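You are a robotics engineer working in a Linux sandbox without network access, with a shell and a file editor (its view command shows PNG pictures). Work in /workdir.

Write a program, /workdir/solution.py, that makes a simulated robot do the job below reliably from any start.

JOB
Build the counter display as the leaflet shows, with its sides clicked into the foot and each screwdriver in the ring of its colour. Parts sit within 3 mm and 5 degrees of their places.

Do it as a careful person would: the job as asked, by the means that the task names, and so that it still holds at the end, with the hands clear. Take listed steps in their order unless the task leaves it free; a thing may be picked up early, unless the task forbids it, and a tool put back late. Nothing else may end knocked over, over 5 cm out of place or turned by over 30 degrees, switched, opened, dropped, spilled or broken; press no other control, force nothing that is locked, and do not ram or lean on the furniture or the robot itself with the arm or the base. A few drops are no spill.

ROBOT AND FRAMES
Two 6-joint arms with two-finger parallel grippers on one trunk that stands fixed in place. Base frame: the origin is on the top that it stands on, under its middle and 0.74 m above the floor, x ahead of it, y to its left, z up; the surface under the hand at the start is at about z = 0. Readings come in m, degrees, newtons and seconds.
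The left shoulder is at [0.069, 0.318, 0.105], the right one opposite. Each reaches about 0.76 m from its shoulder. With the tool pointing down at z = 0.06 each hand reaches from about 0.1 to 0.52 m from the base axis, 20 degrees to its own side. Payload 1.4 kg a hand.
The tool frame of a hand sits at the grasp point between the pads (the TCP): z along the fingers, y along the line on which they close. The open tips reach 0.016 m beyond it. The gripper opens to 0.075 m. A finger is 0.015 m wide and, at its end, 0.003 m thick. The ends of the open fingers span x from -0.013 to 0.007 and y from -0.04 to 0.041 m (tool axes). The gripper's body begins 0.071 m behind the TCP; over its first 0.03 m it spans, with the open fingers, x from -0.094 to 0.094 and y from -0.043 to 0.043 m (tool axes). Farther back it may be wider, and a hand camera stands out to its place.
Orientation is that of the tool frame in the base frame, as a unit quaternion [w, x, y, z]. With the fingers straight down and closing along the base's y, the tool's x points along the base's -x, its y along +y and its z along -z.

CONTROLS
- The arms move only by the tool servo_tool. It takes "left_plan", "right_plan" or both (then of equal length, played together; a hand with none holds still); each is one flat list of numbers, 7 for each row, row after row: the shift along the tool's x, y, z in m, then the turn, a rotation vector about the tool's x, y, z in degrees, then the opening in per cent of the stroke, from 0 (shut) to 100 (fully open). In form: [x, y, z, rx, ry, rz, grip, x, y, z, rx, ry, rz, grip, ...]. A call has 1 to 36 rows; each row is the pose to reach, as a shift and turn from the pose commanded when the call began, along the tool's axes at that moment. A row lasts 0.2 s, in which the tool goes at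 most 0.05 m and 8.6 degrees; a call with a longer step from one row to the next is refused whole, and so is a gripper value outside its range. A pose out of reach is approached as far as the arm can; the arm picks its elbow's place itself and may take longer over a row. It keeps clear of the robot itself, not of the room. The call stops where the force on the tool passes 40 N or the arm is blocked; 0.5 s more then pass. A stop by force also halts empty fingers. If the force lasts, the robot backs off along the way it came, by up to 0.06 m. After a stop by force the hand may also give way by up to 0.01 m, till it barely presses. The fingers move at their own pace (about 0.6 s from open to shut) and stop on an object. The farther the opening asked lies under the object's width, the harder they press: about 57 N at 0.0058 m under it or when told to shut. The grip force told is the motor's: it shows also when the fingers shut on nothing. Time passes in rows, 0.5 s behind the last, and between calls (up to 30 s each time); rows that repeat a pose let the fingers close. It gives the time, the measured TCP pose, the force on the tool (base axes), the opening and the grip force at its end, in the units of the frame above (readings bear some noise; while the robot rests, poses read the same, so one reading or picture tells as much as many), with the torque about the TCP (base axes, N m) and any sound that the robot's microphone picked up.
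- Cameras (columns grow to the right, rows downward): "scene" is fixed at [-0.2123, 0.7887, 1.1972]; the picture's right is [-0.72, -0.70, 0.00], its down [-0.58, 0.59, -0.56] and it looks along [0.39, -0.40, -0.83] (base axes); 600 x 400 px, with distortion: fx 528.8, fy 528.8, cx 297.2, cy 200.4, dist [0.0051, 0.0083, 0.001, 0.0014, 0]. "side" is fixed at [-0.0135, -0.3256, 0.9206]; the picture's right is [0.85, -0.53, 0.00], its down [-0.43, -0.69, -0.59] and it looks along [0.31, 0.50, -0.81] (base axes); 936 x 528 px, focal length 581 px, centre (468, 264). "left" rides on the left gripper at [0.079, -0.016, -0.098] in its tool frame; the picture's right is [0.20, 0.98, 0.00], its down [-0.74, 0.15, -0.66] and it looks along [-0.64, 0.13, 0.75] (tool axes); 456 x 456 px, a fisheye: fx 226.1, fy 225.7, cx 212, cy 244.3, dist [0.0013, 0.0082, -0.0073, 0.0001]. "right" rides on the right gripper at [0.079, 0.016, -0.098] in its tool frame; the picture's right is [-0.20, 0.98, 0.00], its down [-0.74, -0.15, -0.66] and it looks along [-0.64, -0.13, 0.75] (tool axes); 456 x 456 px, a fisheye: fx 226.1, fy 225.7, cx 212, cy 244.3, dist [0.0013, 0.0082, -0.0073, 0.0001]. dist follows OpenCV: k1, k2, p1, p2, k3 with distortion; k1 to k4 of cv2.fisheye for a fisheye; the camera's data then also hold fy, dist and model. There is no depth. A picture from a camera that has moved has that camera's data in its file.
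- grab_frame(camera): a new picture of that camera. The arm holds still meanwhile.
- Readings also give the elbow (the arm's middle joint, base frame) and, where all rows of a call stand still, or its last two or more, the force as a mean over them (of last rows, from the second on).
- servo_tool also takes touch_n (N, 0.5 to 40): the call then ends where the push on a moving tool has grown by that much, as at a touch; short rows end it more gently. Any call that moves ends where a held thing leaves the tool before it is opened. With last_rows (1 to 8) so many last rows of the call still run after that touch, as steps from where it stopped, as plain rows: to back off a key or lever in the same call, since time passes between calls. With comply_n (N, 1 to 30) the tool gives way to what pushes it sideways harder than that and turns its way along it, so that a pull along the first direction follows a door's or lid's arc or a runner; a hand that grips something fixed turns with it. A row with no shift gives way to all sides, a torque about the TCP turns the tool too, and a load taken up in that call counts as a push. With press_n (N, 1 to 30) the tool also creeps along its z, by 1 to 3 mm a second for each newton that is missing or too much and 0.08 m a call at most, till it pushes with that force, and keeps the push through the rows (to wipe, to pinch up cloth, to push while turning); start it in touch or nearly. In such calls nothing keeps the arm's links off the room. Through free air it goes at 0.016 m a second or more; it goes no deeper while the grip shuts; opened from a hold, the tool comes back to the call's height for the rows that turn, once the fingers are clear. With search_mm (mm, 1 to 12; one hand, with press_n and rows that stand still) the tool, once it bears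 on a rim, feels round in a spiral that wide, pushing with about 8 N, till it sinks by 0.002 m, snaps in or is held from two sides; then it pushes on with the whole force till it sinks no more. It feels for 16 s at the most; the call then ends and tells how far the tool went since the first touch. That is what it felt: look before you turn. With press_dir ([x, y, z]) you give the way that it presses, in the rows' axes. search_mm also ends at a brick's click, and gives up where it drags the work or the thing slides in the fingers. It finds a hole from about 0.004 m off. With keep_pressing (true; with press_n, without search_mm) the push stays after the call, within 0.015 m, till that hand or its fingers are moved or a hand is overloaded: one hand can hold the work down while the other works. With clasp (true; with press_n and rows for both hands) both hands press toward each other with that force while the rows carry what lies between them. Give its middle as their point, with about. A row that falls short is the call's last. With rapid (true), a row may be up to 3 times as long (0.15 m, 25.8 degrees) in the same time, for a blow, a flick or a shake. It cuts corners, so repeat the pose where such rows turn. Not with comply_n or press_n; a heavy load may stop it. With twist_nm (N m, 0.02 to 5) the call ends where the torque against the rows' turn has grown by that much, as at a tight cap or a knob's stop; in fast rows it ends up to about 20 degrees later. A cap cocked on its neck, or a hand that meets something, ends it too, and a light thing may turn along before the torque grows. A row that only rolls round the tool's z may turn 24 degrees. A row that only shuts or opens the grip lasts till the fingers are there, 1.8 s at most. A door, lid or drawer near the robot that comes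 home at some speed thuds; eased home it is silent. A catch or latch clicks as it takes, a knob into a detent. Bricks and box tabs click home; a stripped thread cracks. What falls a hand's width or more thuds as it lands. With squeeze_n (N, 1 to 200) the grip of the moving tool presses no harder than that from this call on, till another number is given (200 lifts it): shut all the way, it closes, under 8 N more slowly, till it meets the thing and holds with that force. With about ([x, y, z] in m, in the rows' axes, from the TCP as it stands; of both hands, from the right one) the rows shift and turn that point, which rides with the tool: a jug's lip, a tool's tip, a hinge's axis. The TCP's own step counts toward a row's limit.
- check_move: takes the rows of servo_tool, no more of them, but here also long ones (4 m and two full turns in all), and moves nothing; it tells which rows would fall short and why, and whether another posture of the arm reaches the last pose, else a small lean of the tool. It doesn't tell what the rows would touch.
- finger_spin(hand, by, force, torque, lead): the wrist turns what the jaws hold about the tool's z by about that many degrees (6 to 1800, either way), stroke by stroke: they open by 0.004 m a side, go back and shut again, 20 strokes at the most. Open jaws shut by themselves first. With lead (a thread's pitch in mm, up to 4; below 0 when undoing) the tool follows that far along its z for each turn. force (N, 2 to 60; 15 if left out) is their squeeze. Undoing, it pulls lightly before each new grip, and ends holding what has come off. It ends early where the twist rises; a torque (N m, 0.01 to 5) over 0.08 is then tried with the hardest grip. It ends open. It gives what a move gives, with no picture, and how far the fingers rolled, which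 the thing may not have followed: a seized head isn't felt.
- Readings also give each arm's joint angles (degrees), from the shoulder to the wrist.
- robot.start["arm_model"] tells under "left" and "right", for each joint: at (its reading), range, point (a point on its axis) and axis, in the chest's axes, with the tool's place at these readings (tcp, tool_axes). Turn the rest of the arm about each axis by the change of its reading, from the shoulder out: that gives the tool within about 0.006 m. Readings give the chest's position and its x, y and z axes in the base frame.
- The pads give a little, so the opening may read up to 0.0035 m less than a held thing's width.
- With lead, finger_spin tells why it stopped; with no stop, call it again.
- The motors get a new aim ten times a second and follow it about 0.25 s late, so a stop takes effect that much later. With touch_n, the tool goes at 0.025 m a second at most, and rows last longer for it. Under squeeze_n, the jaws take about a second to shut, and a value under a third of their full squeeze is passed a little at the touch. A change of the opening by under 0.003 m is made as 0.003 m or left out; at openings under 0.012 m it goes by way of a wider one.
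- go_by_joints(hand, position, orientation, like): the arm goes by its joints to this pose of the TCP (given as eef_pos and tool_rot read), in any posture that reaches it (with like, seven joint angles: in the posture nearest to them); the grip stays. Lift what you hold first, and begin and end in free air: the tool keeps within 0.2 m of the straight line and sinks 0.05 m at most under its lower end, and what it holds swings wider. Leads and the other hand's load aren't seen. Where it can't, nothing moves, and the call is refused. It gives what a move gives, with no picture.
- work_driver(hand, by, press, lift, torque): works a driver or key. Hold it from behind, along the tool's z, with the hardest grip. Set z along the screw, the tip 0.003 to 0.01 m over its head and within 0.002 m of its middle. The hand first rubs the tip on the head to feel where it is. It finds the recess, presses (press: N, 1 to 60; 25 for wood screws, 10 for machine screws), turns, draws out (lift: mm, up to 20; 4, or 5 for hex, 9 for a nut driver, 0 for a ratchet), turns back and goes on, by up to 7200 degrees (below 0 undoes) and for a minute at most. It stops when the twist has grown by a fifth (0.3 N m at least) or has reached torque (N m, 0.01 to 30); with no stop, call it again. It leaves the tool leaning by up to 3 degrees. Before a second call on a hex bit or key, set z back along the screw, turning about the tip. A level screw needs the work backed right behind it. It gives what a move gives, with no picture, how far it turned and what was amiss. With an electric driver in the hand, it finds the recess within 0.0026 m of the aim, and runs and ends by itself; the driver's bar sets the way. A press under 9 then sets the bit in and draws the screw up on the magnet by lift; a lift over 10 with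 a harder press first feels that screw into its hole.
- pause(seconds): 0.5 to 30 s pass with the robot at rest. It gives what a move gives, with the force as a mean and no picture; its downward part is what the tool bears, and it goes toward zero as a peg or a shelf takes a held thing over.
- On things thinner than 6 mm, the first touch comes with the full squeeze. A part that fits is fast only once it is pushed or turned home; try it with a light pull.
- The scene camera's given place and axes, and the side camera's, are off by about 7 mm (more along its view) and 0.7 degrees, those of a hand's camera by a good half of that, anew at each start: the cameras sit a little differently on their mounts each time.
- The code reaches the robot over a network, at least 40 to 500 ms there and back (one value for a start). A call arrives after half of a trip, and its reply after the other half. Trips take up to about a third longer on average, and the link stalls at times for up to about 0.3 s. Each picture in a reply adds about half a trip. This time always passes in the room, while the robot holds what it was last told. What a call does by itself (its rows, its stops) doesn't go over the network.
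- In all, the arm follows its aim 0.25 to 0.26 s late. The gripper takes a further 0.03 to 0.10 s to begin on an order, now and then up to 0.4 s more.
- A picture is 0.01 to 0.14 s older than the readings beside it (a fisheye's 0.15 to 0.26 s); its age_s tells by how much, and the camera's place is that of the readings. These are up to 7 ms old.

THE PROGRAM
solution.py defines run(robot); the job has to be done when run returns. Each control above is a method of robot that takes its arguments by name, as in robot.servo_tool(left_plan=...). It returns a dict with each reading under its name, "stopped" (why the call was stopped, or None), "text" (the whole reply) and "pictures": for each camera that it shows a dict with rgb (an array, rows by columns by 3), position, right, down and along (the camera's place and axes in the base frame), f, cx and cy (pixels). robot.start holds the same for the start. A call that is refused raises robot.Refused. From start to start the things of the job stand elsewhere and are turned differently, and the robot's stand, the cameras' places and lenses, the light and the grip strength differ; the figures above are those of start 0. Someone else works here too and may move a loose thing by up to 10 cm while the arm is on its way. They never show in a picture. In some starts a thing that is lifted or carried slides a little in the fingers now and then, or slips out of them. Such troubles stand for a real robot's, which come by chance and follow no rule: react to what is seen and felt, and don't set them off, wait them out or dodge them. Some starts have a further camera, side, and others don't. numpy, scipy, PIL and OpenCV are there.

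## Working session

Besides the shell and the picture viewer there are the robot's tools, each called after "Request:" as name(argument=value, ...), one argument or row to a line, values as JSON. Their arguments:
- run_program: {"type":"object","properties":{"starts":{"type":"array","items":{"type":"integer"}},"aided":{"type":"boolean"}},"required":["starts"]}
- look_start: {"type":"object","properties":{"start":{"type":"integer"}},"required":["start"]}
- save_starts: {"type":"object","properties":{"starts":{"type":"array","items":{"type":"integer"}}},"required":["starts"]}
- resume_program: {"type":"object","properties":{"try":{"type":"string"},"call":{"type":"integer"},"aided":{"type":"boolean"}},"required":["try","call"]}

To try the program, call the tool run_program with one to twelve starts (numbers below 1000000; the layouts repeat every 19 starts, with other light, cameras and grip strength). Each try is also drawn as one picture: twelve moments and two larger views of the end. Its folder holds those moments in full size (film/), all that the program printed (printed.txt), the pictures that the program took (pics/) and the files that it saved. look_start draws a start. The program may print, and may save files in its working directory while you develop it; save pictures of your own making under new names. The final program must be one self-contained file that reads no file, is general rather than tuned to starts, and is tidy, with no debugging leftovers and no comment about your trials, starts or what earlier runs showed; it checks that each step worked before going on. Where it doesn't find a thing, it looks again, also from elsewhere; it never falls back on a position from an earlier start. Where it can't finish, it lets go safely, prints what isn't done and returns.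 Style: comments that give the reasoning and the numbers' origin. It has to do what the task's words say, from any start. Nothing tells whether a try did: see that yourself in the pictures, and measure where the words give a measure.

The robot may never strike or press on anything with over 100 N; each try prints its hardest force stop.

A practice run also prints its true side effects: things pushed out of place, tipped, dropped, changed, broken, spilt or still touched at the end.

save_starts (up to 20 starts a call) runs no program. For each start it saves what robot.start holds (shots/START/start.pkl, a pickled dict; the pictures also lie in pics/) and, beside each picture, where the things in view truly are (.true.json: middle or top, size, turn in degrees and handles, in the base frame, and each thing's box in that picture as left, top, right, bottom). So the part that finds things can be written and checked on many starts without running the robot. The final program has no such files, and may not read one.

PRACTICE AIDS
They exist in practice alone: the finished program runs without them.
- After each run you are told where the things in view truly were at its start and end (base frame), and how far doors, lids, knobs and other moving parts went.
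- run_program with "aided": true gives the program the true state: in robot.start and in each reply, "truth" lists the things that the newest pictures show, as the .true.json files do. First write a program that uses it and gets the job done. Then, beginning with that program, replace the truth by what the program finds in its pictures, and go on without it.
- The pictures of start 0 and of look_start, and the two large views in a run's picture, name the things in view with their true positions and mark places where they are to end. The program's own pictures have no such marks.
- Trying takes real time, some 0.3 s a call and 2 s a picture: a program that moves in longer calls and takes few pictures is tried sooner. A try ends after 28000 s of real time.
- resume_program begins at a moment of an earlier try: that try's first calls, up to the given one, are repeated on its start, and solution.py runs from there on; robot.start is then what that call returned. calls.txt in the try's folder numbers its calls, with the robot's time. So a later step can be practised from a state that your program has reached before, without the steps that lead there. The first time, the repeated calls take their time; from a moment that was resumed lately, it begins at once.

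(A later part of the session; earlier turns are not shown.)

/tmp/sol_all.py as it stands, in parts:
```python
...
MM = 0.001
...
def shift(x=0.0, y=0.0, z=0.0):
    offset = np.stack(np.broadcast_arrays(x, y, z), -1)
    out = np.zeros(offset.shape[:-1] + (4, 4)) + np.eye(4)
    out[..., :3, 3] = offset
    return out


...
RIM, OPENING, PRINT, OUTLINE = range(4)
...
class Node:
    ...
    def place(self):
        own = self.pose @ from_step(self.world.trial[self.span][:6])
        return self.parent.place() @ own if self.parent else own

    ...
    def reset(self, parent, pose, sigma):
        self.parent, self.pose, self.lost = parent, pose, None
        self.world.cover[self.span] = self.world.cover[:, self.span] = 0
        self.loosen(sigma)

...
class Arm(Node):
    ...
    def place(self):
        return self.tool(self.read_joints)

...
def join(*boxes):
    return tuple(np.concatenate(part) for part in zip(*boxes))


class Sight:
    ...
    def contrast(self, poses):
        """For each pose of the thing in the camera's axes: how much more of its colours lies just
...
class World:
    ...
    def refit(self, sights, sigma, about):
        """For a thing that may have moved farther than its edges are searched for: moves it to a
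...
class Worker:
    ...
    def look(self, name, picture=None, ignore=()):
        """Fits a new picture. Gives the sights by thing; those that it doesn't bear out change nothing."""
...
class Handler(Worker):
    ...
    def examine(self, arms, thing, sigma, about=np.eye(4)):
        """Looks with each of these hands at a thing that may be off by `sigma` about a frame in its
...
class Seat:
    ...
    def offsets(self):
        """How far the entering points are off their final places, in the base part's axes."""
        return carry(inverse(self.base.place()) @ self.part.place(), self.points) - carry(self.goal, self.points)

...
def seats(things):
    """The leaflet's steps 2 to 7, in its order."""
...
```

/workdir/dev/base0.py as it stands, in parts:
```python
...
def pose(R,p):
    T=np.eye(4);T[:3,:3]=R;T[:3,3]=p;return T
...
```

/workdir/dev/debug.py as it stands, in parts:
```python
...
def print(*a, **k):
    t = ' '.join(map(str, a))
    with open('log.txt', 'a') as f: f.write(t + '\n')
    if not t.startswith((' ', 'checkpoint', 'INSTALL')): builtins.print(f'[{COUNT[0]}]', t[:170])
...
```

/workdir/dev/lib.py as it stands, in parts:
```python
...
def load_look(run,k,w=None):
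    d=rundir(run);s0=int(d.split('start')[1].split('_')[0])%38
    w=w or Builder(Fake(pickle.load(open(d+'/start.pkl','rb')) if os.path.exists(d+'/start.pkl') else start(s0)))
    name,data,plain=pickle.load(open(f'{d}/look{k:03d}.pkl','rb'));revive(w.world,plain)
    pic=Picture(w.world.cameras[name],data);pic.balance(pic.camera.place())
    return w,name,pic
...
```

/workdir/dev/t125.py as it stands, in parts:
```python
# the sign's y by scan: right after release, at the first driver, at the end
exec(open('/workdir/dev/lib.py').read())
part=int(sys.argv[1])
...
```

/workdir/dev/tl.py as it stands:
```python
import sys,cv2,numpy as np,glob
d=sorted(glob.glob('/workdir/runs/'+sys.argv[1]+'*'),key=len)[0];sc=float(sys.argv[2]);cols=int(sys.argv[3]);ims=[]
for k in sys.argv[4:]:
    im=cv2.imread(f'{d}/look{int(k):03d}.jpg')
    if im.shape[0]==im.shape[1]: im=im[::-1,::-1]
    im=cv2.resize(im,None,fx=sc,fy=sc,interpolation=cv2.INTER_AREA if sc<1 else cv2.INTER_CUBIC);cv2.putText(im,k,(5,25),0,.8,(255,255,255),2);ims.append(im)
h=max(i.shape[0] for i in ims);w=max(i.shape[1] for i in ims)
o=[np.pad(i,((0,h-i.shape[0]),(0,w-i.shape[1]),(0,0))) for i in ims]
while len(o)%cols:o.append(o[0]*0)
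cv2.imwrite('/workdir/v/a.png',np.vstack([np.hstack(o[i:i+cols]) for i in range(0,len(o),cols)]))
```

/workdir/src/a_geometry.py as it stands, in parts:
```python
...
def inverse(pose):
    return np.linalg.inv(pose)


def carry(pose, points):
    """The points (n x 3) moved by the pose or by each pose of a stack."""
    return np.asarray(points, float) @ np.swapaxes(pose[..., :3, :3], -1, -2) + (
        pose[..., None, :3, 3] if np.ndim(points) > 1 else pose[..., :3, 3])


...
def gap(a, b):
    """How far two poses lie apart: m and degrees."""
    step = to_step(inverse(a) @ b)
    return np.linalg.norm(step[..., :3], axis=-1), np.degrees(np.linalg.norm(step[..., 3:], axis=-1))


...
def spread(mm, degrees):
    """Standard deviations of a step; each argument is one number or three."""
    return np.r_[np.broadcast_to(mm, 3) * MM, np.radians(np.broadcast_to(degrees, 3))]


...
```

```bash
cd /workdir; sed -n '/^class Sight/,$p' src/c_vision.py
```

```text
class Sight:
    """The edges of one thing that a picture should show, and how the picture bears them out."""

    def __init__(self, picture, thing, shape, eye, boxes):
        self.picture, self.thing = picture, thing
        relative = inverse(eye) @ thing.place()
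        edges = shape.edges
        toward = unit(inverse(relative)[:3, 3] - edges[:, :3])
        # Edge-on, a board's edges lie so close that they get mixed up, which feigns a move within its plane.
        self.edge_on = shape.flat and np.abs(toward[:, 0]).mean() < 0.25
        first, second = (edges[:, 6:9] * toward).sum(1), (edges[:, 9:12] * toward).sum(1)
        kinds, rim = edges[:, 13].copy(), edges[:, 13] == RIM
        outline = rim & (first * second < 0)
        crease = rim & (np.minimum(first, second) > 0.15) & ((edges[:, 6:9] * edges[:, 9:12]).sum(1) < 0.3)
        kinds[outline] = OUTLINE
        keep = (kinds == OUTLINE) | crease | (~rim & (first > 0.2))
        # Round a hole the colour lies outside, so `away` always leads off the colour.
        away = edges[:, 9:12] + edges[:, 6:9] * rim[:, None] * np.where(outline, 1, -1)[:, None]
        local = carry(relative, edges[:, :3])
        pixels = picture.pixels(local)
        tangent = (picture.pixels(local + 1e-4 * edges[:, 3:6] @ relative[:3, :3].T) - pixels) / 1e-4
        length = np.linalg.norm(tangent, axis=1)
        facing = keep.sum()
        keep &= picture.within(pixels, 5) & (local[:, 2] > 0.01) & (length > 1e-3)
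        if boxes is not None and keep.any():
            keep[keep] = ~hidden(eye[:3, 3], carry(eye, local[keep]), boxes)
        normals = unit(tangent[:, ::-1] * [1, -1])
        side = picture.pixels(local + 1e-4 * away @ relative[:3, :3].T) - pixels
        self.normals = (normals * np.sign((normals * side).sum(1))[:, None])[keep]
        self.points, self.colours, self.kinds = edges[keep, :3], edges[keep, 12], kinds[keep]
        # Samples closer than about 4 pixels share their grain, so together they count as one.
        self.worth = np.minimum(length[keep] * 3.5 * MM / 4, 1)
        self.share, self.support = keep.sum() / max(facing, 1), 0.0

    def project(self, eye):
        """Pixels, and their shift along the normals for a step of the thing in base axes."""
        points = carry(self.thing.place(), self.points)
        local = carry(inverse(eye), points)
        pixels = self.picture.pixels(local)
        moved = self.picture.pixels(local + 1e-5 * eye[:3, None, :3])
        gradient = ((moved - pixels) * self.normals).sum(-1).T / 1e-5
        return pixels, np.c_[gradient, np.cross(points, gradient)]

    def contrast(self, poses):
        """For each pose of the thing in the camera's axes: how much more of its colours lies just
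        inside its edges than just outside."""
        pixels, out = self.picture.pixels(carry(poses, self.points)), np.zeros(len(poses))
        for colour in np.unique(self.colours[self.kinds != RIM]):
            own, like = (self.colours == colour) & (self.kinds != RIM), self.picture.likeness(int(colour))
            for step in (1.5 * self.normals[own], 5 * self.normals[own]):
                out += (sample(like, pixels[:, own] - step) - sample(like, pixels[:, own] + step)) @ self.worth[own]
        return out / 2

    def measure(self, eye, cover, limit):
        pixels, rows = self.project(eye)
        self.reach = np.clip(2.5 * np.sqrt(((rows @ cover) * rows).sum(1) + 0.6), 2, limit)
        offsets, self.clear = self.picture.trace(pixels, self.normals, self.reach, self.colours, self.kinds)
        self.found = pixels + offsets[:, None] * self.normals
        self.support = (self.worth * (np.abs(offsets) < 1.2) * (self.clear > 0.2)).sum() / self.worth.sum()

    def equations(self, eye):
        """Six equations of unit noise for the thing's step against the camera."""
        pixels, rows = self.project(eye)
        miss = ((self.found - pixels) * self.normals).sum(1)
        noise = self.reach / 4
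        weights = self.worth * self.clear / (noise ** 2 + miss ** 2)
        weights = weights / (1 + (weights * noise ** 2).sum() / 150)   # errors of the shape don't average out
        reduced = np.linalg.qr(np.vstack([np.c_[rows, miss] * np.sqrt(weights)[:, None], np.zeros((7, 7))]), "r")
        return reduced[:6, :6], reduced[:6, 6]


def borne_out(sights, thing):
    """The support (see Sight) for a thing together with all that stands on it."""
    own = [sight for sight in sights if sight.thing.rides(thing)]
    return sum(sight.support * sight.worth.sum() for sight in own) / (sum(sight.worth.sum() for sight in own) + 1e-9)


class World:
    def __init__(self, start):
        self.nodes, self.trial, self.cover = [], np.zeros(0), np.zeros((0, 0))
        self.rng = np.random.default_rng(0)
        self.breadth = (0.0, 0.0)   # the y of the job's outermost things
        self.arms = {hand: Arm(self, hand, start) for hand in HANDS}
        # The fixed cameras are off by about 7 mm, more along their view, and 0.7 degrees.
        self.cameras = {name: self.arms[name].camera if name in HANDS else
                        Node(self, name, None, camera_pose(data), sigma=spread((6, 6, 10), 0.6))
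                        for name, data in start["pictures"].items()}
        shapes = {"foot": foot_shape(), "rest": rest_shape(), "leaflet": leaflet_shape(), "sign": sign_shape()}
        shapes.update(dict.fromkeys(("first side", "second side"), side_shape()))
        shapes.update({name: rail_shape(rings) for name, rings in RINGS.items()})
        shapes.update({name: driver_shape(colour, colour in RINGS["two-hole rail"]) for name, colour in DRIVERS.items()})
        self.things = {name: Node(self, name, shape=shape) for name, shape in shapes.items()}

    def allot(self, node, sigma):
        span = slice(len(self.trial), len(self.trial) + len(sigma))
        self.nodes.append(node)
        self.trial = np.zeros(span.stop)
        self.cover = np.pad(self.cover, (0, len(sigma)))
        self.cover[span, span] = np.diag(sigma ** 2)
        return span

    def known(self):
        return [thing for thing in self.things.values() if thing.root().pose is not None]

    def boxes(self):
        return gather([(thing.place(), thing.shape.boxes, thing.shape.shrink) for thing in self.known()])

    def arm_boxes(self):
        return join(*(arm.boxes() for arm in self.arms.values()))

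    def picture(self, name, data):
        picture = Picture(self.cameras[name], data)
        picture.balance(picture.camera.place())
        return picture

    def commit(self, cover):
        for node in self.nodes:
            node.commit()
        self.trial, self.cover = np.zeros(len(self.trial)), (cover + cover.T) / 2

    def save(self):
        return [dict(vars(node)) for node in self.nodes], self.cover.copy()

    def restore(self, saved):
        for node, fields in zip(self.nodes, saved[0]):
            vars(node).update(fields)
        self.trial, self.cover = np.zeros(len(self.trial)), saved[1].copy()

    def sights(self, picture, things):
        eye = picture.camera.place()
        boxes = join(self.arm_boxes(), self.boxes()) if things else None
        sights = [Sight(picture, thing, thing.shape, eye, boxes) for thing in things]
        return [sight for sight in sights if sight.worth.sum() > 6]

    def fit(self, picture, choose, limits):
        """Moves the trial state till the edges agree, with ever shorter searches. `choose` gives the
        sights for the present state. Gives them and the new covariance; commit makes both last."""
        camera, cover, sights = picture.camera, self.cover, []
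        for k, limit in enumerate(limits):
            sights = choose() if k % 2 == 0 else sights
            if not sights:
                break
            slopes = [sight.thing.slope() - camera.slope() for sight in sights]
            eye = camera.place()
            for sight, slope in zip(sights, slopes):
                sight.measure(eye, slope @ (0.5 ** (2 * k) * self.cover + cover) @ slope.T / (1 + (k == 0)), limit)
            for _ in range(2):
                eye = camera.place()
                rows, misses = zip(*(sight.equations(eye) for sight in sights))
                rows = np.vstack([row @ slope for row, slope in zip(rows, slopes)])
                gain = np.linalg.solve(rows @ self.cover @ rows.T + np.eye(len(rows)), rows @ self.cover).T
                self.trial = gain @ (np.concatenate(misses) + rows @ self.trial)
            cover = self.cover - gain @ rows @ self.cover
        return sights, cover

    def fit_fingers(self, picture):
        """The open fingers show how the camera sits on the hand. A fit can lock on to one finger
        alone, so it is begun anew from other mounts till it bears out both."""
        camera, arm = picture.camera, picture.camera.parent
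        shape = finger_shape(arm.width)
        others = self.rng.multivariate_normal(np.zeros(6), 2 * self.cover[camera.span, camera.span], 15)
        for begin in (np.zeros(6), *others):
            self.trial[camera.span] = begin
            sights, cover = self.fit(picture, lambda: [Sight(picture, arm, shape, camera.place(), None)], (14, 9, 6, 4, 3, 2, 2))
            if sights[0].support > 0.85:
                self.commit(cover)
                return
            self.trial = np.zeros(len(self.trial))

    def blur(self, picture, things):
        """By about how many pixels the things as a whole may be off in the picture."""
        eye = picture.camera.place()
        middle = np.mean([thing.place()[:3, 3] for thing in things], 0)
        slope = adjoint(shift(*-middle)) @ (np.mean([thing.slope() for thing in things], 0) - picture.camera.slope())
        off = np.sqrt(np.trace(slope[:3] @ self.cover @ slope[:3].T))
        return picture.data["f"] * off / max(np.linalg.norm(middle - eye[:3, 3]), 0.2)

    def aim(self, picture, things):
        """Where edges could be mixed up, first tries many poses of the camera against the things' colours."""
        camera, boxes = picture.camera, self.arm_boxes()
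        places = [thing.place() for thing in things]
        slope = adjoint(inverse(camera.place())) @ (camera.slope() - np.mean([t.slope() for t in things], 0))
        prior = slope @ self.cover @ slope.T + np.diag(spread(0.1, 0.01) ** 2)
        eye, mean, cover = camera.place(), np.zeros(6), 2 * prior
        for count in (1500, 500, 300, 300):
            steps = self.rng.multivariate_normal(mean, cover, count, method="cholesky")
            change = eye @ inverse(eye @ from_step(steps))
            score = -0.01 * (steps @ np.linalg.inv(prior) * steps).sum(1)
            for thing, place in zip(things, places):
                value, seen = picture.probe(thing.shape, change @ place, eye, boxes)
                score += value + seen
            best = steps[np.argsort(-score)[:15]]
            mean, cover = best.mean(0), np.cov(best.T) + 0.1 * cover
        self.trial = self.cover @ slope.T @ np.linalg.solve(prior, mean)

    def guess(self, picture, shape, stance, low, high):
        """Where on the table, between two corners, the picture's colours fit a shape that rests in
        this stance. Gives the best few poses with their scores."""
        eye, boxes, rng = picture.camera.place(), self.arm_boxes(), self.rng
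        inner = shape.probes[shape.probes[:, 4] > 0]
        places = []
        for probe in rng.choice(inner, 12):
            point = carry(stance, probe[:3])
            spots = np.c_[rng.uniform(np.subtract(low, 0.1), np.add(high, 0.1), (30000, 2)), np.full(30000, point[2])]
            pixels = picture.pixels(carry(inverse(eye), spots))
            spots = spots[picture.within(pixels) & (sample(picture.likeness(int(probe[3])), pixels[None])[0] > 0.5)]
            if len(spots):
                yaws = rng.uniform(-180, 180, 900)
                places.append(np.c_[(rng.choice(spots, 900) - carry(turn(2, yaws), point))[:, :2], yaws])
        if not places:
            return []

        def poses(rows):
            return shift(rows[:, 0], rows[:, 1]) @ turn(2, rows[:, 2]) @ stance

        def score(rows):
            value, seen = picture.probe(shape, poses(rows), eye, boxes)
            return np.where(((rows[:, :2] > low) & (rows[:, :2] < high)).all(1), value / (seen + 0.25), -1)

        places = np.vstack(places)
        scores, starts = score(places), []
        for _ in range(12):
            starts.append(places[scores.argmax()])
            apart = places - starts[-1]
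            scores[(np.hypot(*apart[:, :2].T) < 0.025) & (np.abs(wrap(apart[:, 2])) < 20)] = -2
        best = np.array(starts)
        for scale in (1, 0.6, 0.35, 0.2):
            tries = best[:, None] + rng.normal(size=(len(best), 100, 3)) * np.multiply([0.009, 0.009, 6], scale)
            order = np.argsort(-score(tries.reshape(-1, 3)).reshape(len(best), -1), 1)[:, :5, None]
            best = np.take_along_axis(tries, order, 1).mean(1)
        scores, found = score(best), []
        for k in np.argsort(-scores):
            if scores[k] > max(0.25, 0.75 * scores.max()) and all(
                    np.hypot(*(best[k] - best[j])[:2]) > 0.008 or abs(wrap(best[k, 2] - best[j, 2])) > 8 for j in found):
                found.append(k)
        return [(poses(best[[k]])[0], scores[k]) for k in found[:4]]

    def members(self, thing):
        return [other for other in self.things.values() if other.rides(thing)]

    def colours(self, picture, thing, place):
        """A shape with the probes of a thing and of all that stands on it, less those that they
        would hide from each other at about this place."""
        members, shape = self.members(thing), Shape()
        if len(members) == 1:
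            return thing.shape
        eye = carry(inverse(place), picture.camera.place()[:3, 3])
        for member in members:
            probes = member.shape.probes
            points = carry(member.pose_in(thing), probes[:, :3])
            others = gather([(other.pose_in(thing), other.shape.boxes, 0) for other in members if other is not member])
            # Where a colour must not be, what stands behind counts as well.
            clear = ~hidden(eye, points + (points - eye) * (probes[:, 4:] < 0), others)
            shape.probes = np.vstack([shape.probes, np.c_[points, probes[:, 3:]][clear]])
        return shape

    def find(self, picture, thing, low, high, mark=0):
        """Looks for a thing that rests on the table or in the rest. It counts as found where its
        colours fit and most of its edges are there. Gives the new mark, if that beats the old one."""
        camera, before, members = picture.camera, self.save(), self.members(thing)
        best, last = before, shift(*camera.place()[:2, 3]) if thing.pose is None else thing.place()
        reversible = thing.name == "foot" or (thing.name == "rest" and self.things["sign"] not in members)
        for stance, sigma in thing.shape.stances:
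            for pose, score in self.guess(picture, self.colours(picture, thing, last), stance, low, high):
                if self.taken(thing, pose):
                    continue
                if reversible and pose[:3, 0] @ last[:3, 0] < 0:   # it looks alike from both ends
                    pose = pose @ turn(2, 180)
                # The guess shares the camera's error, which may be far more than its own.
                thing.reset(camera, inverse(camera.place()) @ pose, np.zeros(6))
                thing.loosen(spread((5, 5, 10), (3, 3, 4)), inverse(stance))
                thing.settle(stance, sigma)
                sights, cover = self.fit(picture, lambda: self.sights(picture, members), (8, 6, 4, 3, 2, 2))
                self.commit(cover)
                support = borne_out(sights, thing)
                if support > thing.shape.proof - 0.1 * (len(members) > 1):
                    new = score + support * (0.5 + 0.5 * max(sight.share for sight in sights))
                    best, mark = (self.save(), new) if new > mark else (best, mark)
                self.restore(before)
        self.restore(best)
        return mark

    def find_near(self, picture, thing, sights):
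        """Checks whether a thing on the table fits better somewhere near by, where someone may have put it."""
        place = thing.place()
        value, seen = picture.probe(self.colours(picture, thing, place), place[None], picture.camera.place(), self.arm_boxes())
        share = max((sight.share for sight in sights if sight.thing.rides(thing)), default=0)
        mark = max(value[0] / (seen[0] + 0.25) + borne_out(sights, thing) * (0.5 + 0.5 * share) + 0.2, 0.9)
        return self.find(picture, thing, place[:2, 3] - 0.14, place[:2, 3] + 0.14, mark) > mark

    def rivals(self, sights, sigma, about):
        """Other poses of a thing, as steps about a frame in its axes, at which its colours fit
        all these sights about as well or better."""
        frames = [inverse(sight.picture.camera.place()) @ sight.thing.place() @ about for sight in sights]

        def poses(steps):
            return [frame @ from_step(steps * sigma) @ inverse(about) for frame in frames]

        def score(steps):
            contrast = sum(sight.contrast(pose) for sight, pose in zip(sights, poses(steps)))
            return contrast / sum(sight.worth.sum() for sight in sights) - 0.001 * (steps ** 2).sum(1)

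        def apart(steps, step):
            """By how many pixels the poses differ."""
            pixels = np.concatenate([sight.picture.pixels(carry(pose, sight.points[::len(sight.points) // 12 + 1]))
                                     for sight, pose in zip(sights, poses(np.vstack([step, steps])))], 1)
            return np.linalg.norm(pixels[1:] - pixels[0], axis=-1).max(1)

        steps = self.rng.normal(size=(1500, 6)) * self.rng.uniform(0.3, 3, (1500, 1))
        scores, found = score(steps), np.zeros((1, 6))
        least = 0.9 * score(found)[0]
        for _ in range(5):
            step = steps[scores.argmax()]
            scores[apart(steps, step) < 7] = -1
            for scale in (0.6, 0.4, 0.2):
                near = step + scale * self.rng.normal(size=(80, 6))
                step = near[np.argsort(-score(near))[:5]].mean(0)
            if score(step[None])[0] > least and apart(found, step).min() > 2:
                found = np.vstack([found, step])
        return found[1:] * sigma

    def refit(self, sights, sigma, about):
        """For a thing that may have moved farther than its edges are searched for: moves it to a
        rival pose if the pictures bear that out much better. Gives whether it did."""
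        thing, before = sights[0].thing, self.save()

        def mark(step):
            thing.pose, total = thing.pose @ about @ from_step(step) @ inverse(about), 0
            thing.loosen(sigma / 2, about)
            for picture in (sight.picture for sight in sights[::-1]):
                new, cover = self.fit(picture, lambda: self.sights(picture, [thing]), (6, 4, 3, 2))
                self.commit(cover)
                total += sum(sight.support ** 3 * sight.worth.sum() * (sight.support > 0.4) for sight in new)
            state = self.save()
            self.restore(before)
            return total, state

        best, state = max(map(mark, self.rivals(sights, sigma, about)), key=lambda pair: pair[0], default=(0, None))
        if not best or best < 1.3 * mark(np.zeros(6))[0]:
            return False
        self.restore(state)
        return True

    def taken(self, thing, pose):
        """Whether the thing would lie inside another one there."""
        middle = carry(pose, thing.shape.boxes[:, 0].mean(0))
        return any(other.distance(middle) < 0.003 for other in self.known() if not other.rides(thing))

    def fill_rest(self):
        """Puts the panels where they stand at first. They make the rest easier to find, and tell its ends apart."""
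        for name, pose in IN_REST.items():
            part = self.things[name]
            part.reset(self.things["rest"], pose, np.maximum(part.shape.stances[0][1], spread(0.7, 0.4)))
```

```bash
cd /workdir; awk '$1>=280 && $1<=336' runs/066_start141/glide.txt | cut -d' ' -f1-14,27-40; awk '/INSTALL sign/,/DONE sign/' runs/066_start141/log.txt | cut -c1-170 | tail -22;  python3 dev/tl.py 066_start141 0.65 2 102 104 115 116
```

```text
283.00 1.00 22.14 9.00 0.00 1.06 -0.70 -2.19 47.07 48.33 70.02 -42.45 -49.03 13.46 47.02 48.28 69.31 -41.85 -48.93 13.80 -0.80 -1.50 -2.10 19.01 2.67
284.00 1.00 2.53 9.00 0.00 0.74 -0.22 2.31 47.02 48.28 69.31 -41.85 -48.93 13.80 47.02 48.36 68.52 -41.75 -49.22 14.04 -0.30 -0.50 -1.10 16.77 2.47
285.00 1.00 1.37 9.00 0.00 0.43 0.17 4.11 47.02 48.36 68.52 -41.75 -49.22 14.04 47.09 48.26 68.44 -41.78 -49.09 13.89 -2.00 -0.60 -1.10 13.73 2.05
286.00 1.00 2.21 9.00 0.00 0.22 -0.13 3.11 47.09 48.26 68.44 -41.78 -49.09 13.89 47.04 48.30 68.44 -41.63 -49.31 13.95 2.60 2.30 -0.20 12.54 2.00
291.00 1.00 59.44 10.00 0.00 -0.24 1.70 8.97 47.04 48.89 69.40 -42.67 -49.55 13.89 41.98 42.21 84.43 -55.47 -54.44 17.30 2.40 3.60 0.50 5.67 0.29
292.00 1.00 9.09 10.00 0.00 -2.67 -0.75 -0.25 41.98 42.21 84.43 -55.47 -54.44 17.30 42.02 41.46 86.18 -53.86 -54.23 16.36 1.90 1.70 -0.30 5.50 0.35
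295.00 1.00 951.36 10.00 0.00 0.81 0.29 0.04 42.02 41.46 86.18 -53.86 -54.23 16.36 -44.88 -35.07 105.14 54.78 -0.08 0.02 1.00 0.30 2.20 0.86 0.25
297.00 0.00 390.39 10.00 0.00 -0.06 1.47 4.04 27.25 -43.79 114.55 43.66 28.74 19.78 42.58 16.12 98.74 49.59 2.89 38.59 -0.60 -0.70 0.80 4.42 0.83
299.00 0.00 5.93 9.00 0.00 -0.33 -0.17 -1.12 42.58 16.12 98.74 49.59 2.89 38.59 42.41 16.65 99.62 48.88 2.99 40.40 0.70 3.60 2.00 2.27 0.48
301.00 0.00 34.34 9.00 0.00 -0.47 -0.28 -0.59 42.41 16.65 99.62 48.88 2.99 40.40 42.22 19.68 103.56 41.70 3.42 40.15 -0.20 -0.20 0.40 2.09 0.42
303.00 0.00 1.51 9.00 0.00 0.24 0.12 -0.57 42.22 19.68 103.56 41.70 3.42 40.15 42.26 19.76 103.46 41.63 3.44 39.72 1.30 0.10 0.50 1.62 0.34
305.00 0.00 29.19 12.00 0.00 -0.49 -1.30 -8.15 42.22 19.76 103.60 41.49 3.43 39.68 42.07 18.85 99.53 47.36 3.36 39.46 -0.20 0.40 -1.70 6.82 0.76
306.00 0.00 8.30 12.00 0.00 -0.37 0.06 0.73 42.07 18.85 99.53 47.36 3.36 39.46 42.30 17.83 98.90 48.10 3.58 39.51 0.90 -0.60 -0.60 6.17 0.72
308.00 0.00 357.54 10.00 0.00 3.45 2.21 -0.77 42.30 17.83 98.90 48.10 3.58 39.51 91.16 -8.83 127.83 55.53 8.52 100.54 0.20 0.90 -0.20 4.29 0.51
310.00 0.00 21.88 9.00 0.00 -0.53 -1.02 2.60 91.16 -8.83 127.83 55.53 8.52 100.54 91.77 -8.35 131.99 50.66 8.35 100.45 0.50 0.50 -0.60 2.78 0.86
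311.00 0.00 2.99 9.00 0.00 -0.19 -1.46 -2.51 91.77 -8.35 131.99 50.66 8.35 100.45 91.47 -8.56 133.56 48.64 8.03 100.00 -0.80 0.80 -1.80 3.01 0.74
314.00 0.00 37.01 10.00 0.00 0.19 0.77 -0.86 91.14 -8.02 133.82 47.66 7.66 99.80 92.16 -10.67 128.00 55.87 7.36 100.70 1.00 0.50 -1.00 3.32 0.37
318.00 0.00 541.09 10.00 0.00 1.11 0.44 -0.81 92.42 -10.65 127.98 55.89 7.37 100.73 122.37 5.73 108.15 72.06 14.50 -46.46 0.80 0.00 -0.80 1.45 0.87
320.00 0.00 49.60 9.00 0.00 -1.18 -1.31 1.09 122.37 5.73 108.15 72.06 14.50 -46.46 120.12 5.42 119.22 60.07 15.12 -50.22 -0.40 0.00 -0.50 1.13 0.46
322.00 0.00 35.94 9.00 0.00 -0.67 1.70 0.03 120.12 5.42 119.22 60.07 15.12 -50.22 117.06 7.61 124.84 51.56 15.12 -53.27 -0.40 -0.60 1.00 1.37 0.26
324.00 0.00 2.72 9.00 0.00 1.20 -0.01 -1.41 117.06 7.61 124.84 51.56 15.12 -53.27 116.66 7.93 124.93 51.71 14.88 -53.60 1.30 -1.50 -0.10 1.18 0.36
325.00 0.00 1.06 9.00 0.00 1.22 0.11 -1.39 116.66 7.93 124.93 51.71 14.88 -53.60 116.65 7.94 124.91 51.71 14.88 -53.61 0.30 -1.60 -0.40 2.09 0.47
326.00 0.00 0.98 9.00 0.00 0.72 -0.09 0.01 116.65 7.94 124.91 51.71 14.88 -53.61 116.76 8.01 124.51 52.32 14.86 -53.58 -0.50 -1.30 -0.60 1.61 0.38
328.00 0.00 30.47 12.00 0.00 0.02 0.69 -2.46 116.68 8.00 124.38 52.48 14.71 -53.66 116.57 5.46 120.36 59.17 14.75 -53.76 0.20 -0.70 -2.10 3.83 0.29
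332.00 0.00 694.75 10.00 0.00 -0.50 2.39 -4.59 116.57 5.46 120.36 59.17 14.75 -53.76 27.34 -27.85 95.90 56.44 53.22 34.71 -0.30 0.80 -0.20 5.19 1.55
334.00 1.00 811.83 10.00 0.00 0.71 -1.51 -0.32 -44.81 -35.08 105.10 54.80 0.12 0.10 47.77 30.68 51.28 34.11 -26.62 44.56 -1.40 -1.10 -1.50 1.70 0.27
     in hand w 0.0043 [ 1.6 -0.9 -3.2 -0.1  0.1  0.1]
     seen [-0.1  0.4 31.   0.2  0.4 30.2] rot [-0.2  0.4  0.1]
     bear (np.float64(0.0),) [ 0.3 -0.3 17.5  0.7 -0.3 17.4] rot [-0.   0.1  0.1] F [0.  0.6 0.4]
     bear (1.2,) [ 0.1 -2.2 -0.9 -0.2 -2.2 -0.9] rot [-0.   0.2 -0.1] F [1.1 1.3 1.8]
  look 98 right c275 t653 [-0.3  0.1 -0.2 -0.1 -0.1 -0.1] sign:0.42/51 leaflet:0.75/22 first:0.69/23 second:0.92/63 three:0.77/30
  look 99 left c276 t653 [ 0.   0.2  0.   0.   0.  -0. ] leaflet:0.13/13 foot:0.85/16 sign:0.97/135 first:0.86/64 second:0.87/66 three:0.91/298
     in hand w 0.0043 [ 1.5 -1.1 -2.4 -0.3  0.1 -0.5]
     seen [ 1.2 -1.9 -0.5  0.8 -1.9 -0.7] rot [-0.1  0.8 -0.1]
     bear (1.2,) [-0.3 -0.5  1.6 -0.1 -0.5  2.1] rot [0.1 0.  0. ] F [-0.4 -0.2  1.3]
  look 100 right c281 t662 [-0.6  0.4 -0.6 -0.1 -0.1 -0.1] leaflet:0.59/23 sign:0.48/56 first:0.82/23 second:0.90/67 three:0.98/22
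  look 101 left c282 t662 [ 0.  0. -0. -0.  0. -0.] leaflet:0.16/13 foot:0.85/16 sign:0.98/135 first:0.85/64 second:0.82/67 three:0.92/298
     in hand w 0.0043 [ 1.7 -0.7 -1.9 -0.2  0.3 -0.5]
     seen [ 1.2 -1.3  0.8  0.2 -1.2  1.9] rot [ 0.3  0.  -0.3]
     bear (1.2,) [-0.6 -0.4 -0.5 -0.1 -0.4  0.5] rot [ 0.2 -0.3  0.1] F [0.5 0.8 0.2]
  look 102 right c288 t674 [-0.3 -0.   0.  -0.  -0.  -0. ] sign:0.41/54 leaflet:0.52/23 first:0.74/22 second:0.85/65 three:0.82/25
  look 103 left c289 t674 [ 0. -0.  0. -0. -0. -0.] leaflet:0.10/13 foot:0.90/16 sign:0.99/136 first:0.87/64 second:0.83/66 three:0.92/296
     in hand w 0.0043 [ 1.6 -0.9 -1.8 -0.2  0.3 -0.6]
     seen [ 0.5 -0.3 -0.6  0.5 -0.3  0.5] rot [ 0.3 -0.2 -0. ]
checkpoint sign_in call 289 time 673.6
  look 104 left c293 t682 [-0.   0.1 -0.  -0.  -0.   0. ] leaflet:0.20/17 foot:0.81/16 sign:0.99/151 first:0.88/64 second:0.81/66 three:0.91/295
     confirm [ 0.3 -0.2 -0.4  0.3 -0.2 -0.4] rot [0.  0.3 0. ]
 DONE sign [-0.  -0.2  0.  -0.  -0.2  0. ] rot [-0. -0.  0.]
```

View /workdir/v/a.png

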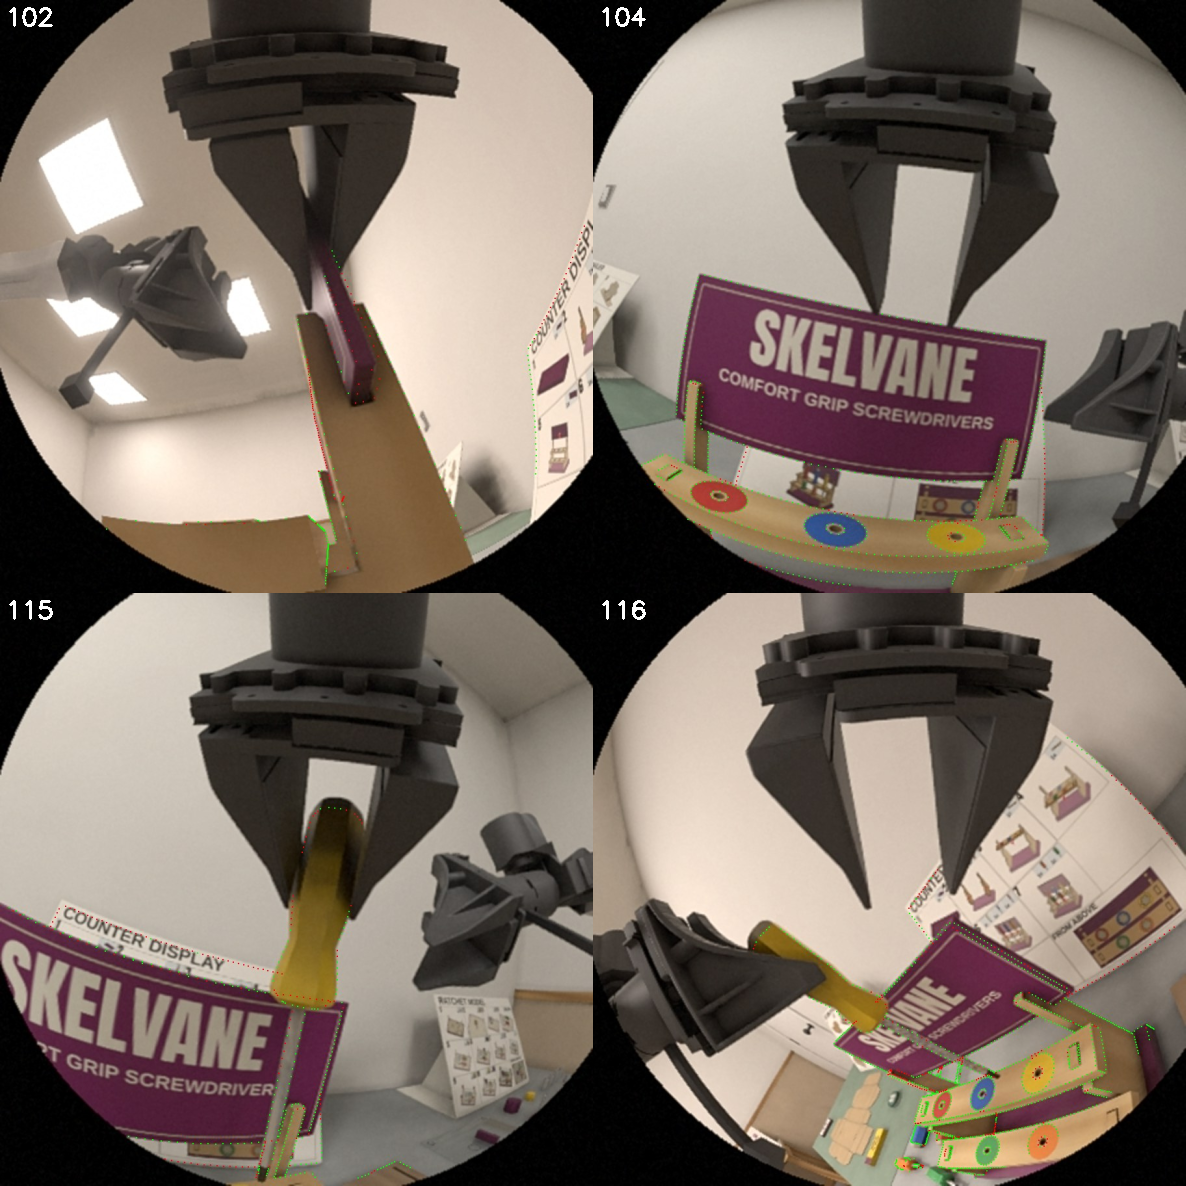

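```bash
cd /workdir; cat > dev/t131.py <<'E'
exec(open('/workdir/dev/lib.py').read())
for d in sorted(glob.glob('/workdir/runs/06[67]_start*')):
    run=d.split('/')[-1];L=open(d+'/log.txt').read().split('\n')
    if ' REVIEW' not in L: continue
    i=L.index(' REVIEW');ks=[int(l.split()[1]) for l in L[i:] if l.startswith('  look')][:1]
    for k in ks:
        w,name,pic=load_look(run,k);W=w.world;sign=W.things['sign'];seat=w.seats[4]
        seat.goal=seat.goals[gap(seat.goals,sign.pose)[1].argmin()]
        y0=seat.offsets()[:,1].mean()*1e3
        _,S=w.look(name,pic);y1=seat.offsets()[:,1].mean()*1e3;s1=S[sign].support
        r=W.refit([S[sign]],spread((0.3,4,0.3),0.2),np.eye(4));_,S=w.look(name,pic);y2=seat.offsets()[:,1].mean()*1e3
        e=carry(inverse(W.things['foot'].place()),pic.camera.place()[:3,3])*1e3
        print(run,k,name,'eye',e.round(),'y',round(y0,1),round(y1,1),round(s1,2),r,round(y2,1),round(S[sign].support,2),round(S[sign].share,2))
E
python3 dev/t131.py; grep -n "def unit" -A3 src/a_geometry.py; grep -n "def between" -A8 src/a_geometry.py
```

```text
066_start141 196 right eye [-170. -203.  335.] y -0.9 -1.0 0.73 False -1.0 0.73 0.67
067_start150 276 right eye [-255. -198.  271.] y 0.8 1.1 0.76 False 1.1 0.76 0.55
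067_start151 224 right eye [-211. -164.  259.] y -0.6 -0.6 0.93 False -0.6 0.93 0.61
067_start152 214 right eye [-220. -247.  303.] y -0.8 -0.5 0.71 False -0.5 0.71 0.72
067_start154 215 right eye [-214. -253.  405.] y -0.7 -0.4 0.61 False -0.4 0.6 0.88
067_start155 177 right eye [-148. -198.  311.] y -0.3 -0.4 0.75 False -0.4 0.75 0.61
067_start157 166 right eye [-139. -213.  296.] y 0.1 0.3 0.84 False 0.3 0.84 0.66
067_start158 219 right eye [-148. -205.  334.] y -1.4 -1.4 0.72 False -1.4 0.71 0.62
067_start159 168 right eye [-207. -137.  251.] y -0.2 -0.2 0.75 False -0.2 0.75 0.63
067_start160 199 right eye [-161. -200.  355.] y 0.3 0.9 0.72 False 1.0 0.71 0.71
067_start161 199 right eye [-175. -171.  240.] y 0.8 0.9 0.86 False 0.9 0.86 0.63
067_start162 200 right eye [-164. -198.  340.] y -0.3 0.0 0.76 False 0.0 0.75 0.74
103:def unit(vectors):
104-    return vectors / np.maximum(np.linalg.norm(vectors, axis=-1, keepdims=True), 1e-12)
105-
106-
77:def between(a, b, shares):
78-    """Poses on the straight way from a to b."""
79-    return a @ from_step(np.multiply.outer(shares, to_step(inverse(a) @ b)))
80-
81-
82-def adjoint(pose):
83-    """Takes a small step (see from_step) in the pose's own axes to one in the outer axes."""
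84-    out = np.zeros((6, 6))
85-    out[:3, :3] = out[3:, 3:] = pose[:3, :3]
```

```bash
cd /workdir; python3 dev/tl.py 066_start141 1.3 1 196
```

```text
(no output)
```

View /workdir/v/a.png

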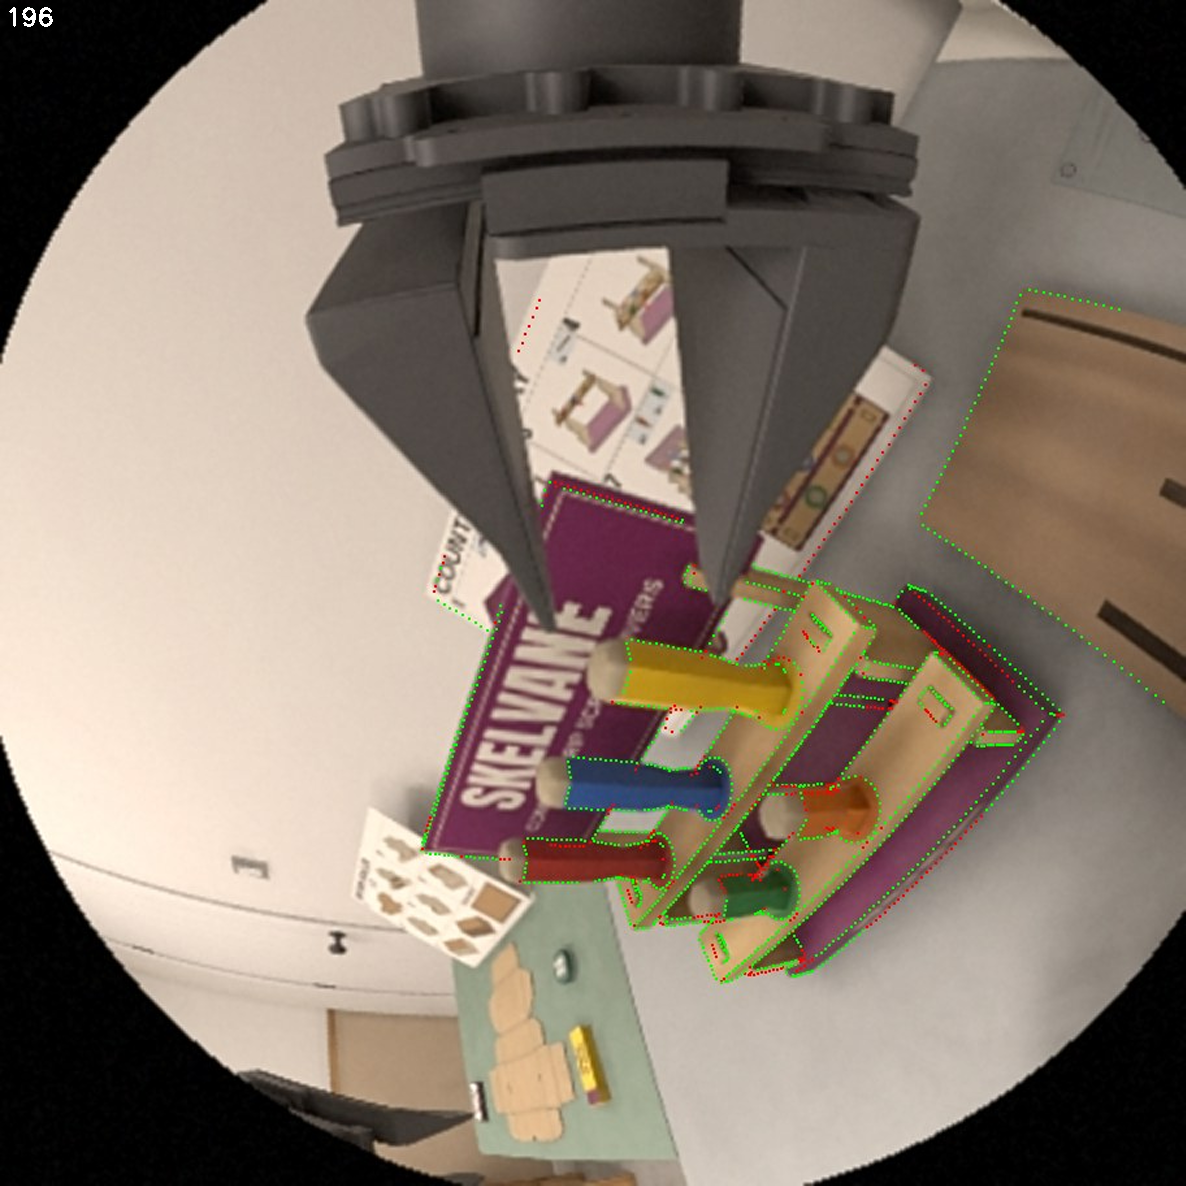

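```bash
cd /workdir; cat > dev/t132.py <<'E'
exec(open('/workdir/dev/lib.py').read())
ys=np.arange(-12,12.1,.5)
for d in sorted(glob.glob('/workdir/runs/'+sys.argv[1]+'*')):
    run=d.split('/')[-1];L=open(d+'/log.txt').read().split('\n')
    D=[n for n,l in enumerate(L) if l.startswith(' DONE sign')]
    if not D: continue
    i=D[-1];ks=[int(l.split()[1]) for l in L[i-3:] if l.startswith('  look') and 'sign:' in l];w=None;out=[]
    for k in [ks[0],*ks[1:-1:9],ks[-1]]:
        w,name,pic=load_look(run,k,w);W=w.world;sign=W.things['sign']
        _,S=w.look(name,pic)
        if sign not in S: continue
        s=S[sign];p=sign.pose.copy();P=np.array([p]*len(ys));P[:,1,3]=ys*MM
        c=s.contrast(inverse(pic.camera.place())@W.things['foot'].place()@P)
        n=[(s.worth*(s.points[:,1]*e>.1295)*(s.kinds!=RIM)).sum() for e in (-1,1)]
        out.append(f'{name[0]}{ys[c.argmax()]:+.1f}({c.max()-c[24]:.0f},{n[0]:.0f}/{n[1]:.0f})')
    print(run[9:],' '.join(out),flush=True)
E
python3 dev/t132.py 066 & python3 dev/t132.py 067 > /tmp/o.txt; wait; cat /tmp/o.txt
```

```text
141 l+0.0(0,32/31) l-4.5(15,0/31) r-5.0(33,16/32) l-5.5(10,10/15) r-4.5(19,1/21) l-5.0(35,20/24) l-5.0(20,27/0)
150 l+1.0(1,27/29) l-0.5(0,0/0) r+3.5(3,13/38) l+0.5(0,16/9) r+4.5(4,13/38) l+0.5(0,19/7) r+4.5(4,13/38) l+0.0(0,19/8) r+3.5(3,13/38) l+0.5(0,15/7) r+6.0(2,12/31) l+0.5(0,21/18) r+1.0(3,28/19) l+1.0(2,28/4) r-3.0(0,5/0) r+1.0(1,16/7)
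151 l-0.5(3,36/25) r-0.5(1,22/30) l-0.5(1,9/15) l-0.5(8,36/16) r-1.5(1,15/21) l+0.5(0,0/3) r+0.5(0,5/0) r-0.5(0,8/27)
152 l-1.0(2,31/32) r+3.5(1,3/0) l+0.5(0,0/14) l-1.0(1,10/0) l-0.5(0,16/19) r-0.5(0,13/31) l-1.5(2,21/0) r+0.0(0,8/19)
154 l-1.5(3,29/34) l-2.5(0,0/1) l-0.5(0,12/7) r-1.0(1,18/1) l-0.5(4,26/23) r+3.0(1,38/0) r+0.5(0,18/9) l-1.0(1,12/0)
155 l-0.5(0,30/31) l-0.5(0,15/2) r+2.0(3,12/30) l-1.0(3,29/31) r-0.5(0,27/30) l-0.5(4,29/18) r+1.0(1,2/21) r+0.0(0,10/19)
157 l+0.5(0,29/27) l-11.0(1,0/0) r+4.0(2,12/37) l-0.5(1,28/31) r-0.5(1,21/26) l+1.0(0,6/10) r+1.0(0,10/16)
158 l-2.0(6,24/31) l-11.0(0,0/0) r+1.5(0,21/10) l-1.0(2,17/16) r-1.0(5,37/15) l-1.5(5,12/31) r-4.5(0,0/4) l-1.5(4,8/24)
159 r-0.5(1,22/27) r-0.5(0,15/33) r+6.5(1,1/59) r+0.0(0,29/13) l-0.5(0,33/13) l+0.0(0,33/23) r+0.0(0,20/19)
160 l+0.0(0,27/28) l-1.5(0,2/0) r+2.5(4,12/28) l+0.0(0,15/20) r+0.0(0,9/20) l-0.5(2,33/25) r+1.5(1,5/6) l+0.5(0,28/2)
161 r+1.0(3,22/27) l-2.0(1,0/32) r+1.0(3,0/33) l-2.0(1,5/0) l+0.5(3,38/10) l-0.5(0,28/13) l+1.5(1,11/14) r+1.0(3,8/23)
162 l-0.5(0,30/25) l+12.0(0,0/0) r+8.5(2,13/38) r+3.0(2,13/38) l-1.0(0,5/2) l-0.5(2,24/6) r-3.0(1,6/0) r+0.0(0,11/22) l+0.0(0,0/0)
```

```bash
cd /workdir; cat > dev/t133.py <<'E'
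exec(open('/workdir/dev/lib.py').read())
for d in sorted(glob.glob('/workdir/runs/06[67]_start*')):
    run=d.split('/')[-1];L=open(d+'/log.txt').read().split('\n')
    D=[n for n,l in enumerate(L) if l.startswith(' DONE sign')]
    if not D: continue
    k=[int(l.split()[1]) for l in L[:D[-1]] if l.startswith('  look')][-1];out=[];w=None
    for dy in (0,-5.5,5.5,-3.5,3.5,10):
        w,name,pic=load_look(run,k,w);W=w.world;sign=W.things['sign'];seat=w.seats[4]
        g=seat.goals[gap(seat.goals,sign.pose)[1].argmin()]
        sign.reset(seat.base,shift(y=dy*MM)@g,seat.loose)
        w.snap=lambda n:pic
        w.examine([W.arms[name]],sign,spread((3,3,7),3))
        out.append(round(sign.pose[1,3]*1e3,1))
    print(run,k,name,out,flush=True)
E
python3 dev/t133.py
```

```text
066_start141 104 left [np.float64(-0.2), np.float64(-0.2), np.float64(-0.1), np.float64(-0.2), np.float64(-0.1), np.float64(-0.1)]
067_start150 124 left [np.float64(0.7), np.float64(0.7), np.float64(0.7), np.float64(0.7), np.float64(0.7), np.float64(0.7)]
067_start151 119 left [np.float64(-0.6), np.float64(-0.6), np.float64(-0.6), np.float64(-0.6), np.float64(-0.6), np.float64(-0.5)]
067_start152 122 left [np.float64(-0.7), np.float64(-0.8), np.float64(-0.7), np.float64(-0.7), np.float64(-0.7), np.float64(1.1)]
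067_start154 125 left [np.float64(-0.9), np.float64(-0.9), np.float64(-0.8), np.float64(-0.9), np.float64(-0.9), np.float64(-0.8)]
067_start155 100 left [np.float64(-0.3), np.float64(-0.3), np.float64(-0.3), np.float64(-0.3), np.float64(-0.3), np.float64(-0.3)]
067_start157 97 left [np.float64(-0.0), np.float64(-0.1), np.float64(-0.0), np.float64(-0.0), np.float64(-0.0), np.float64(-0.0)]
067_start158 129 left [np.float64(-1.3), np.float64(-1.3), np.float64(-1.3), np.float64(-1.3), np.float64(-1.3), np.float64(0.6)]
067_start159 98 right [np.float64(-0.6), np.float64(-0.7), np.float64(-0.6), np.float64(-0.6), np.float64(-0.6), np.float64(6.7)]
067_start160 109 left [np.float64(0.1), np.float64(0.1), np.float64(0.1), np.float64(0.1), np.float64(0.1), np.float64(0.1)]
067_start161 99 right [np.float64(0.6), np.float64(0.6), np.float64(0.6), np.float64(0.6), np.float64(0.6), np.float64(0.6)]
067_start162 119 left [np.float64(-0.3), np.float64(-0.3), np.float64(-0.3), np.float64(-0.3), np.float64(-0.3), np.float64(-0.3)]
```

```bash
cd /workdir; for s in 150 151 152 154 155 157 160; do echo == $s; grep -B1 -A0 "^install\|SHORT\|^[a-z_]*:" runs/067_start$s/log.txt | grep -v "^--" | cut -c1-200; done
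```

```text
== 150
     bear () [  1.9   4.1 104.1] rot [-0.2 -0.   0. ] F [-0.3 -1.  -1.5]
install: the yellow driver does not go in
== 151
     foot [367.05 -45.88] -10.4 w 0.0151
   SHORT 174 2  row 1 (row 1: the arm can't take that pose from this posture; short by 0.0 m and 3.0 degrees)
set_foot: the left arm was stopped: a pose is out of its reach
== 152
   call 155 stopped in row 6 (left hand): the held thing left the tool; the commanded pose is now the measured one None F [0.6, -1.0, -2.2] w 0.0
install: the left arm was stopped: stopped in row 6 (left hand): the held thing left the tool; the commanded pose is now the measured one
== 154
     confirm [-0.4  0.1 -1.2  1.9  0.1 -2. ] rot [-0.2  0.3 -0.6]
install: the sign sits 2.0 mm off its place
checkpoint blue_in call 450 time 1077.5
install: out of the left arm's reach
   call 474 stopped in row 12 (left hand): the held thing left the tool; the commanded pose is now the measured one None F [0.3, -0.4, -0.6] w 0.0
install: the left arm was stopped: stopped in row 12 (left hand): the held thing left the tool; the commanded pose is now the measured one
== 155
     seen [-12.7  26.5 136.5] rot [-1.3 -7.8 -1.2]
install: out of the left arm's reach
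== 157
   call 169 stopped in row 6 (left hand): the held thing left the tool; the commanded pose is now the measured one None F [-0.3, 1.0, 0.2] w 0.0
install: the left arm was stopped: stopped in row 6 (left hand): the held thing left the tool; the commanded pose is now the measured one
  look 68 left c188 t500 [ 0.6 -0.1  0.2  0.1 -0.1  0. ] red:0.43/22 rest:1.00/17 first:0.97/15 three:1.00/15 two:0.99/232 blue:0.60/21 green:1.00/20
   SHORT 189 5  row 2 (row 2: the arm would meet the robot's body; short by 0.008 m and 0.0 degrees)
install: the left arm was stopped: a pose is out of its reach
== 160
     bear () [ 2.2 -0.4 32.8  1.4 -0.4 34.8] rot [ 0.5 -0.7 -0.2] F [ 0.1 -0.1 -0.8]
install: the sign jams
```

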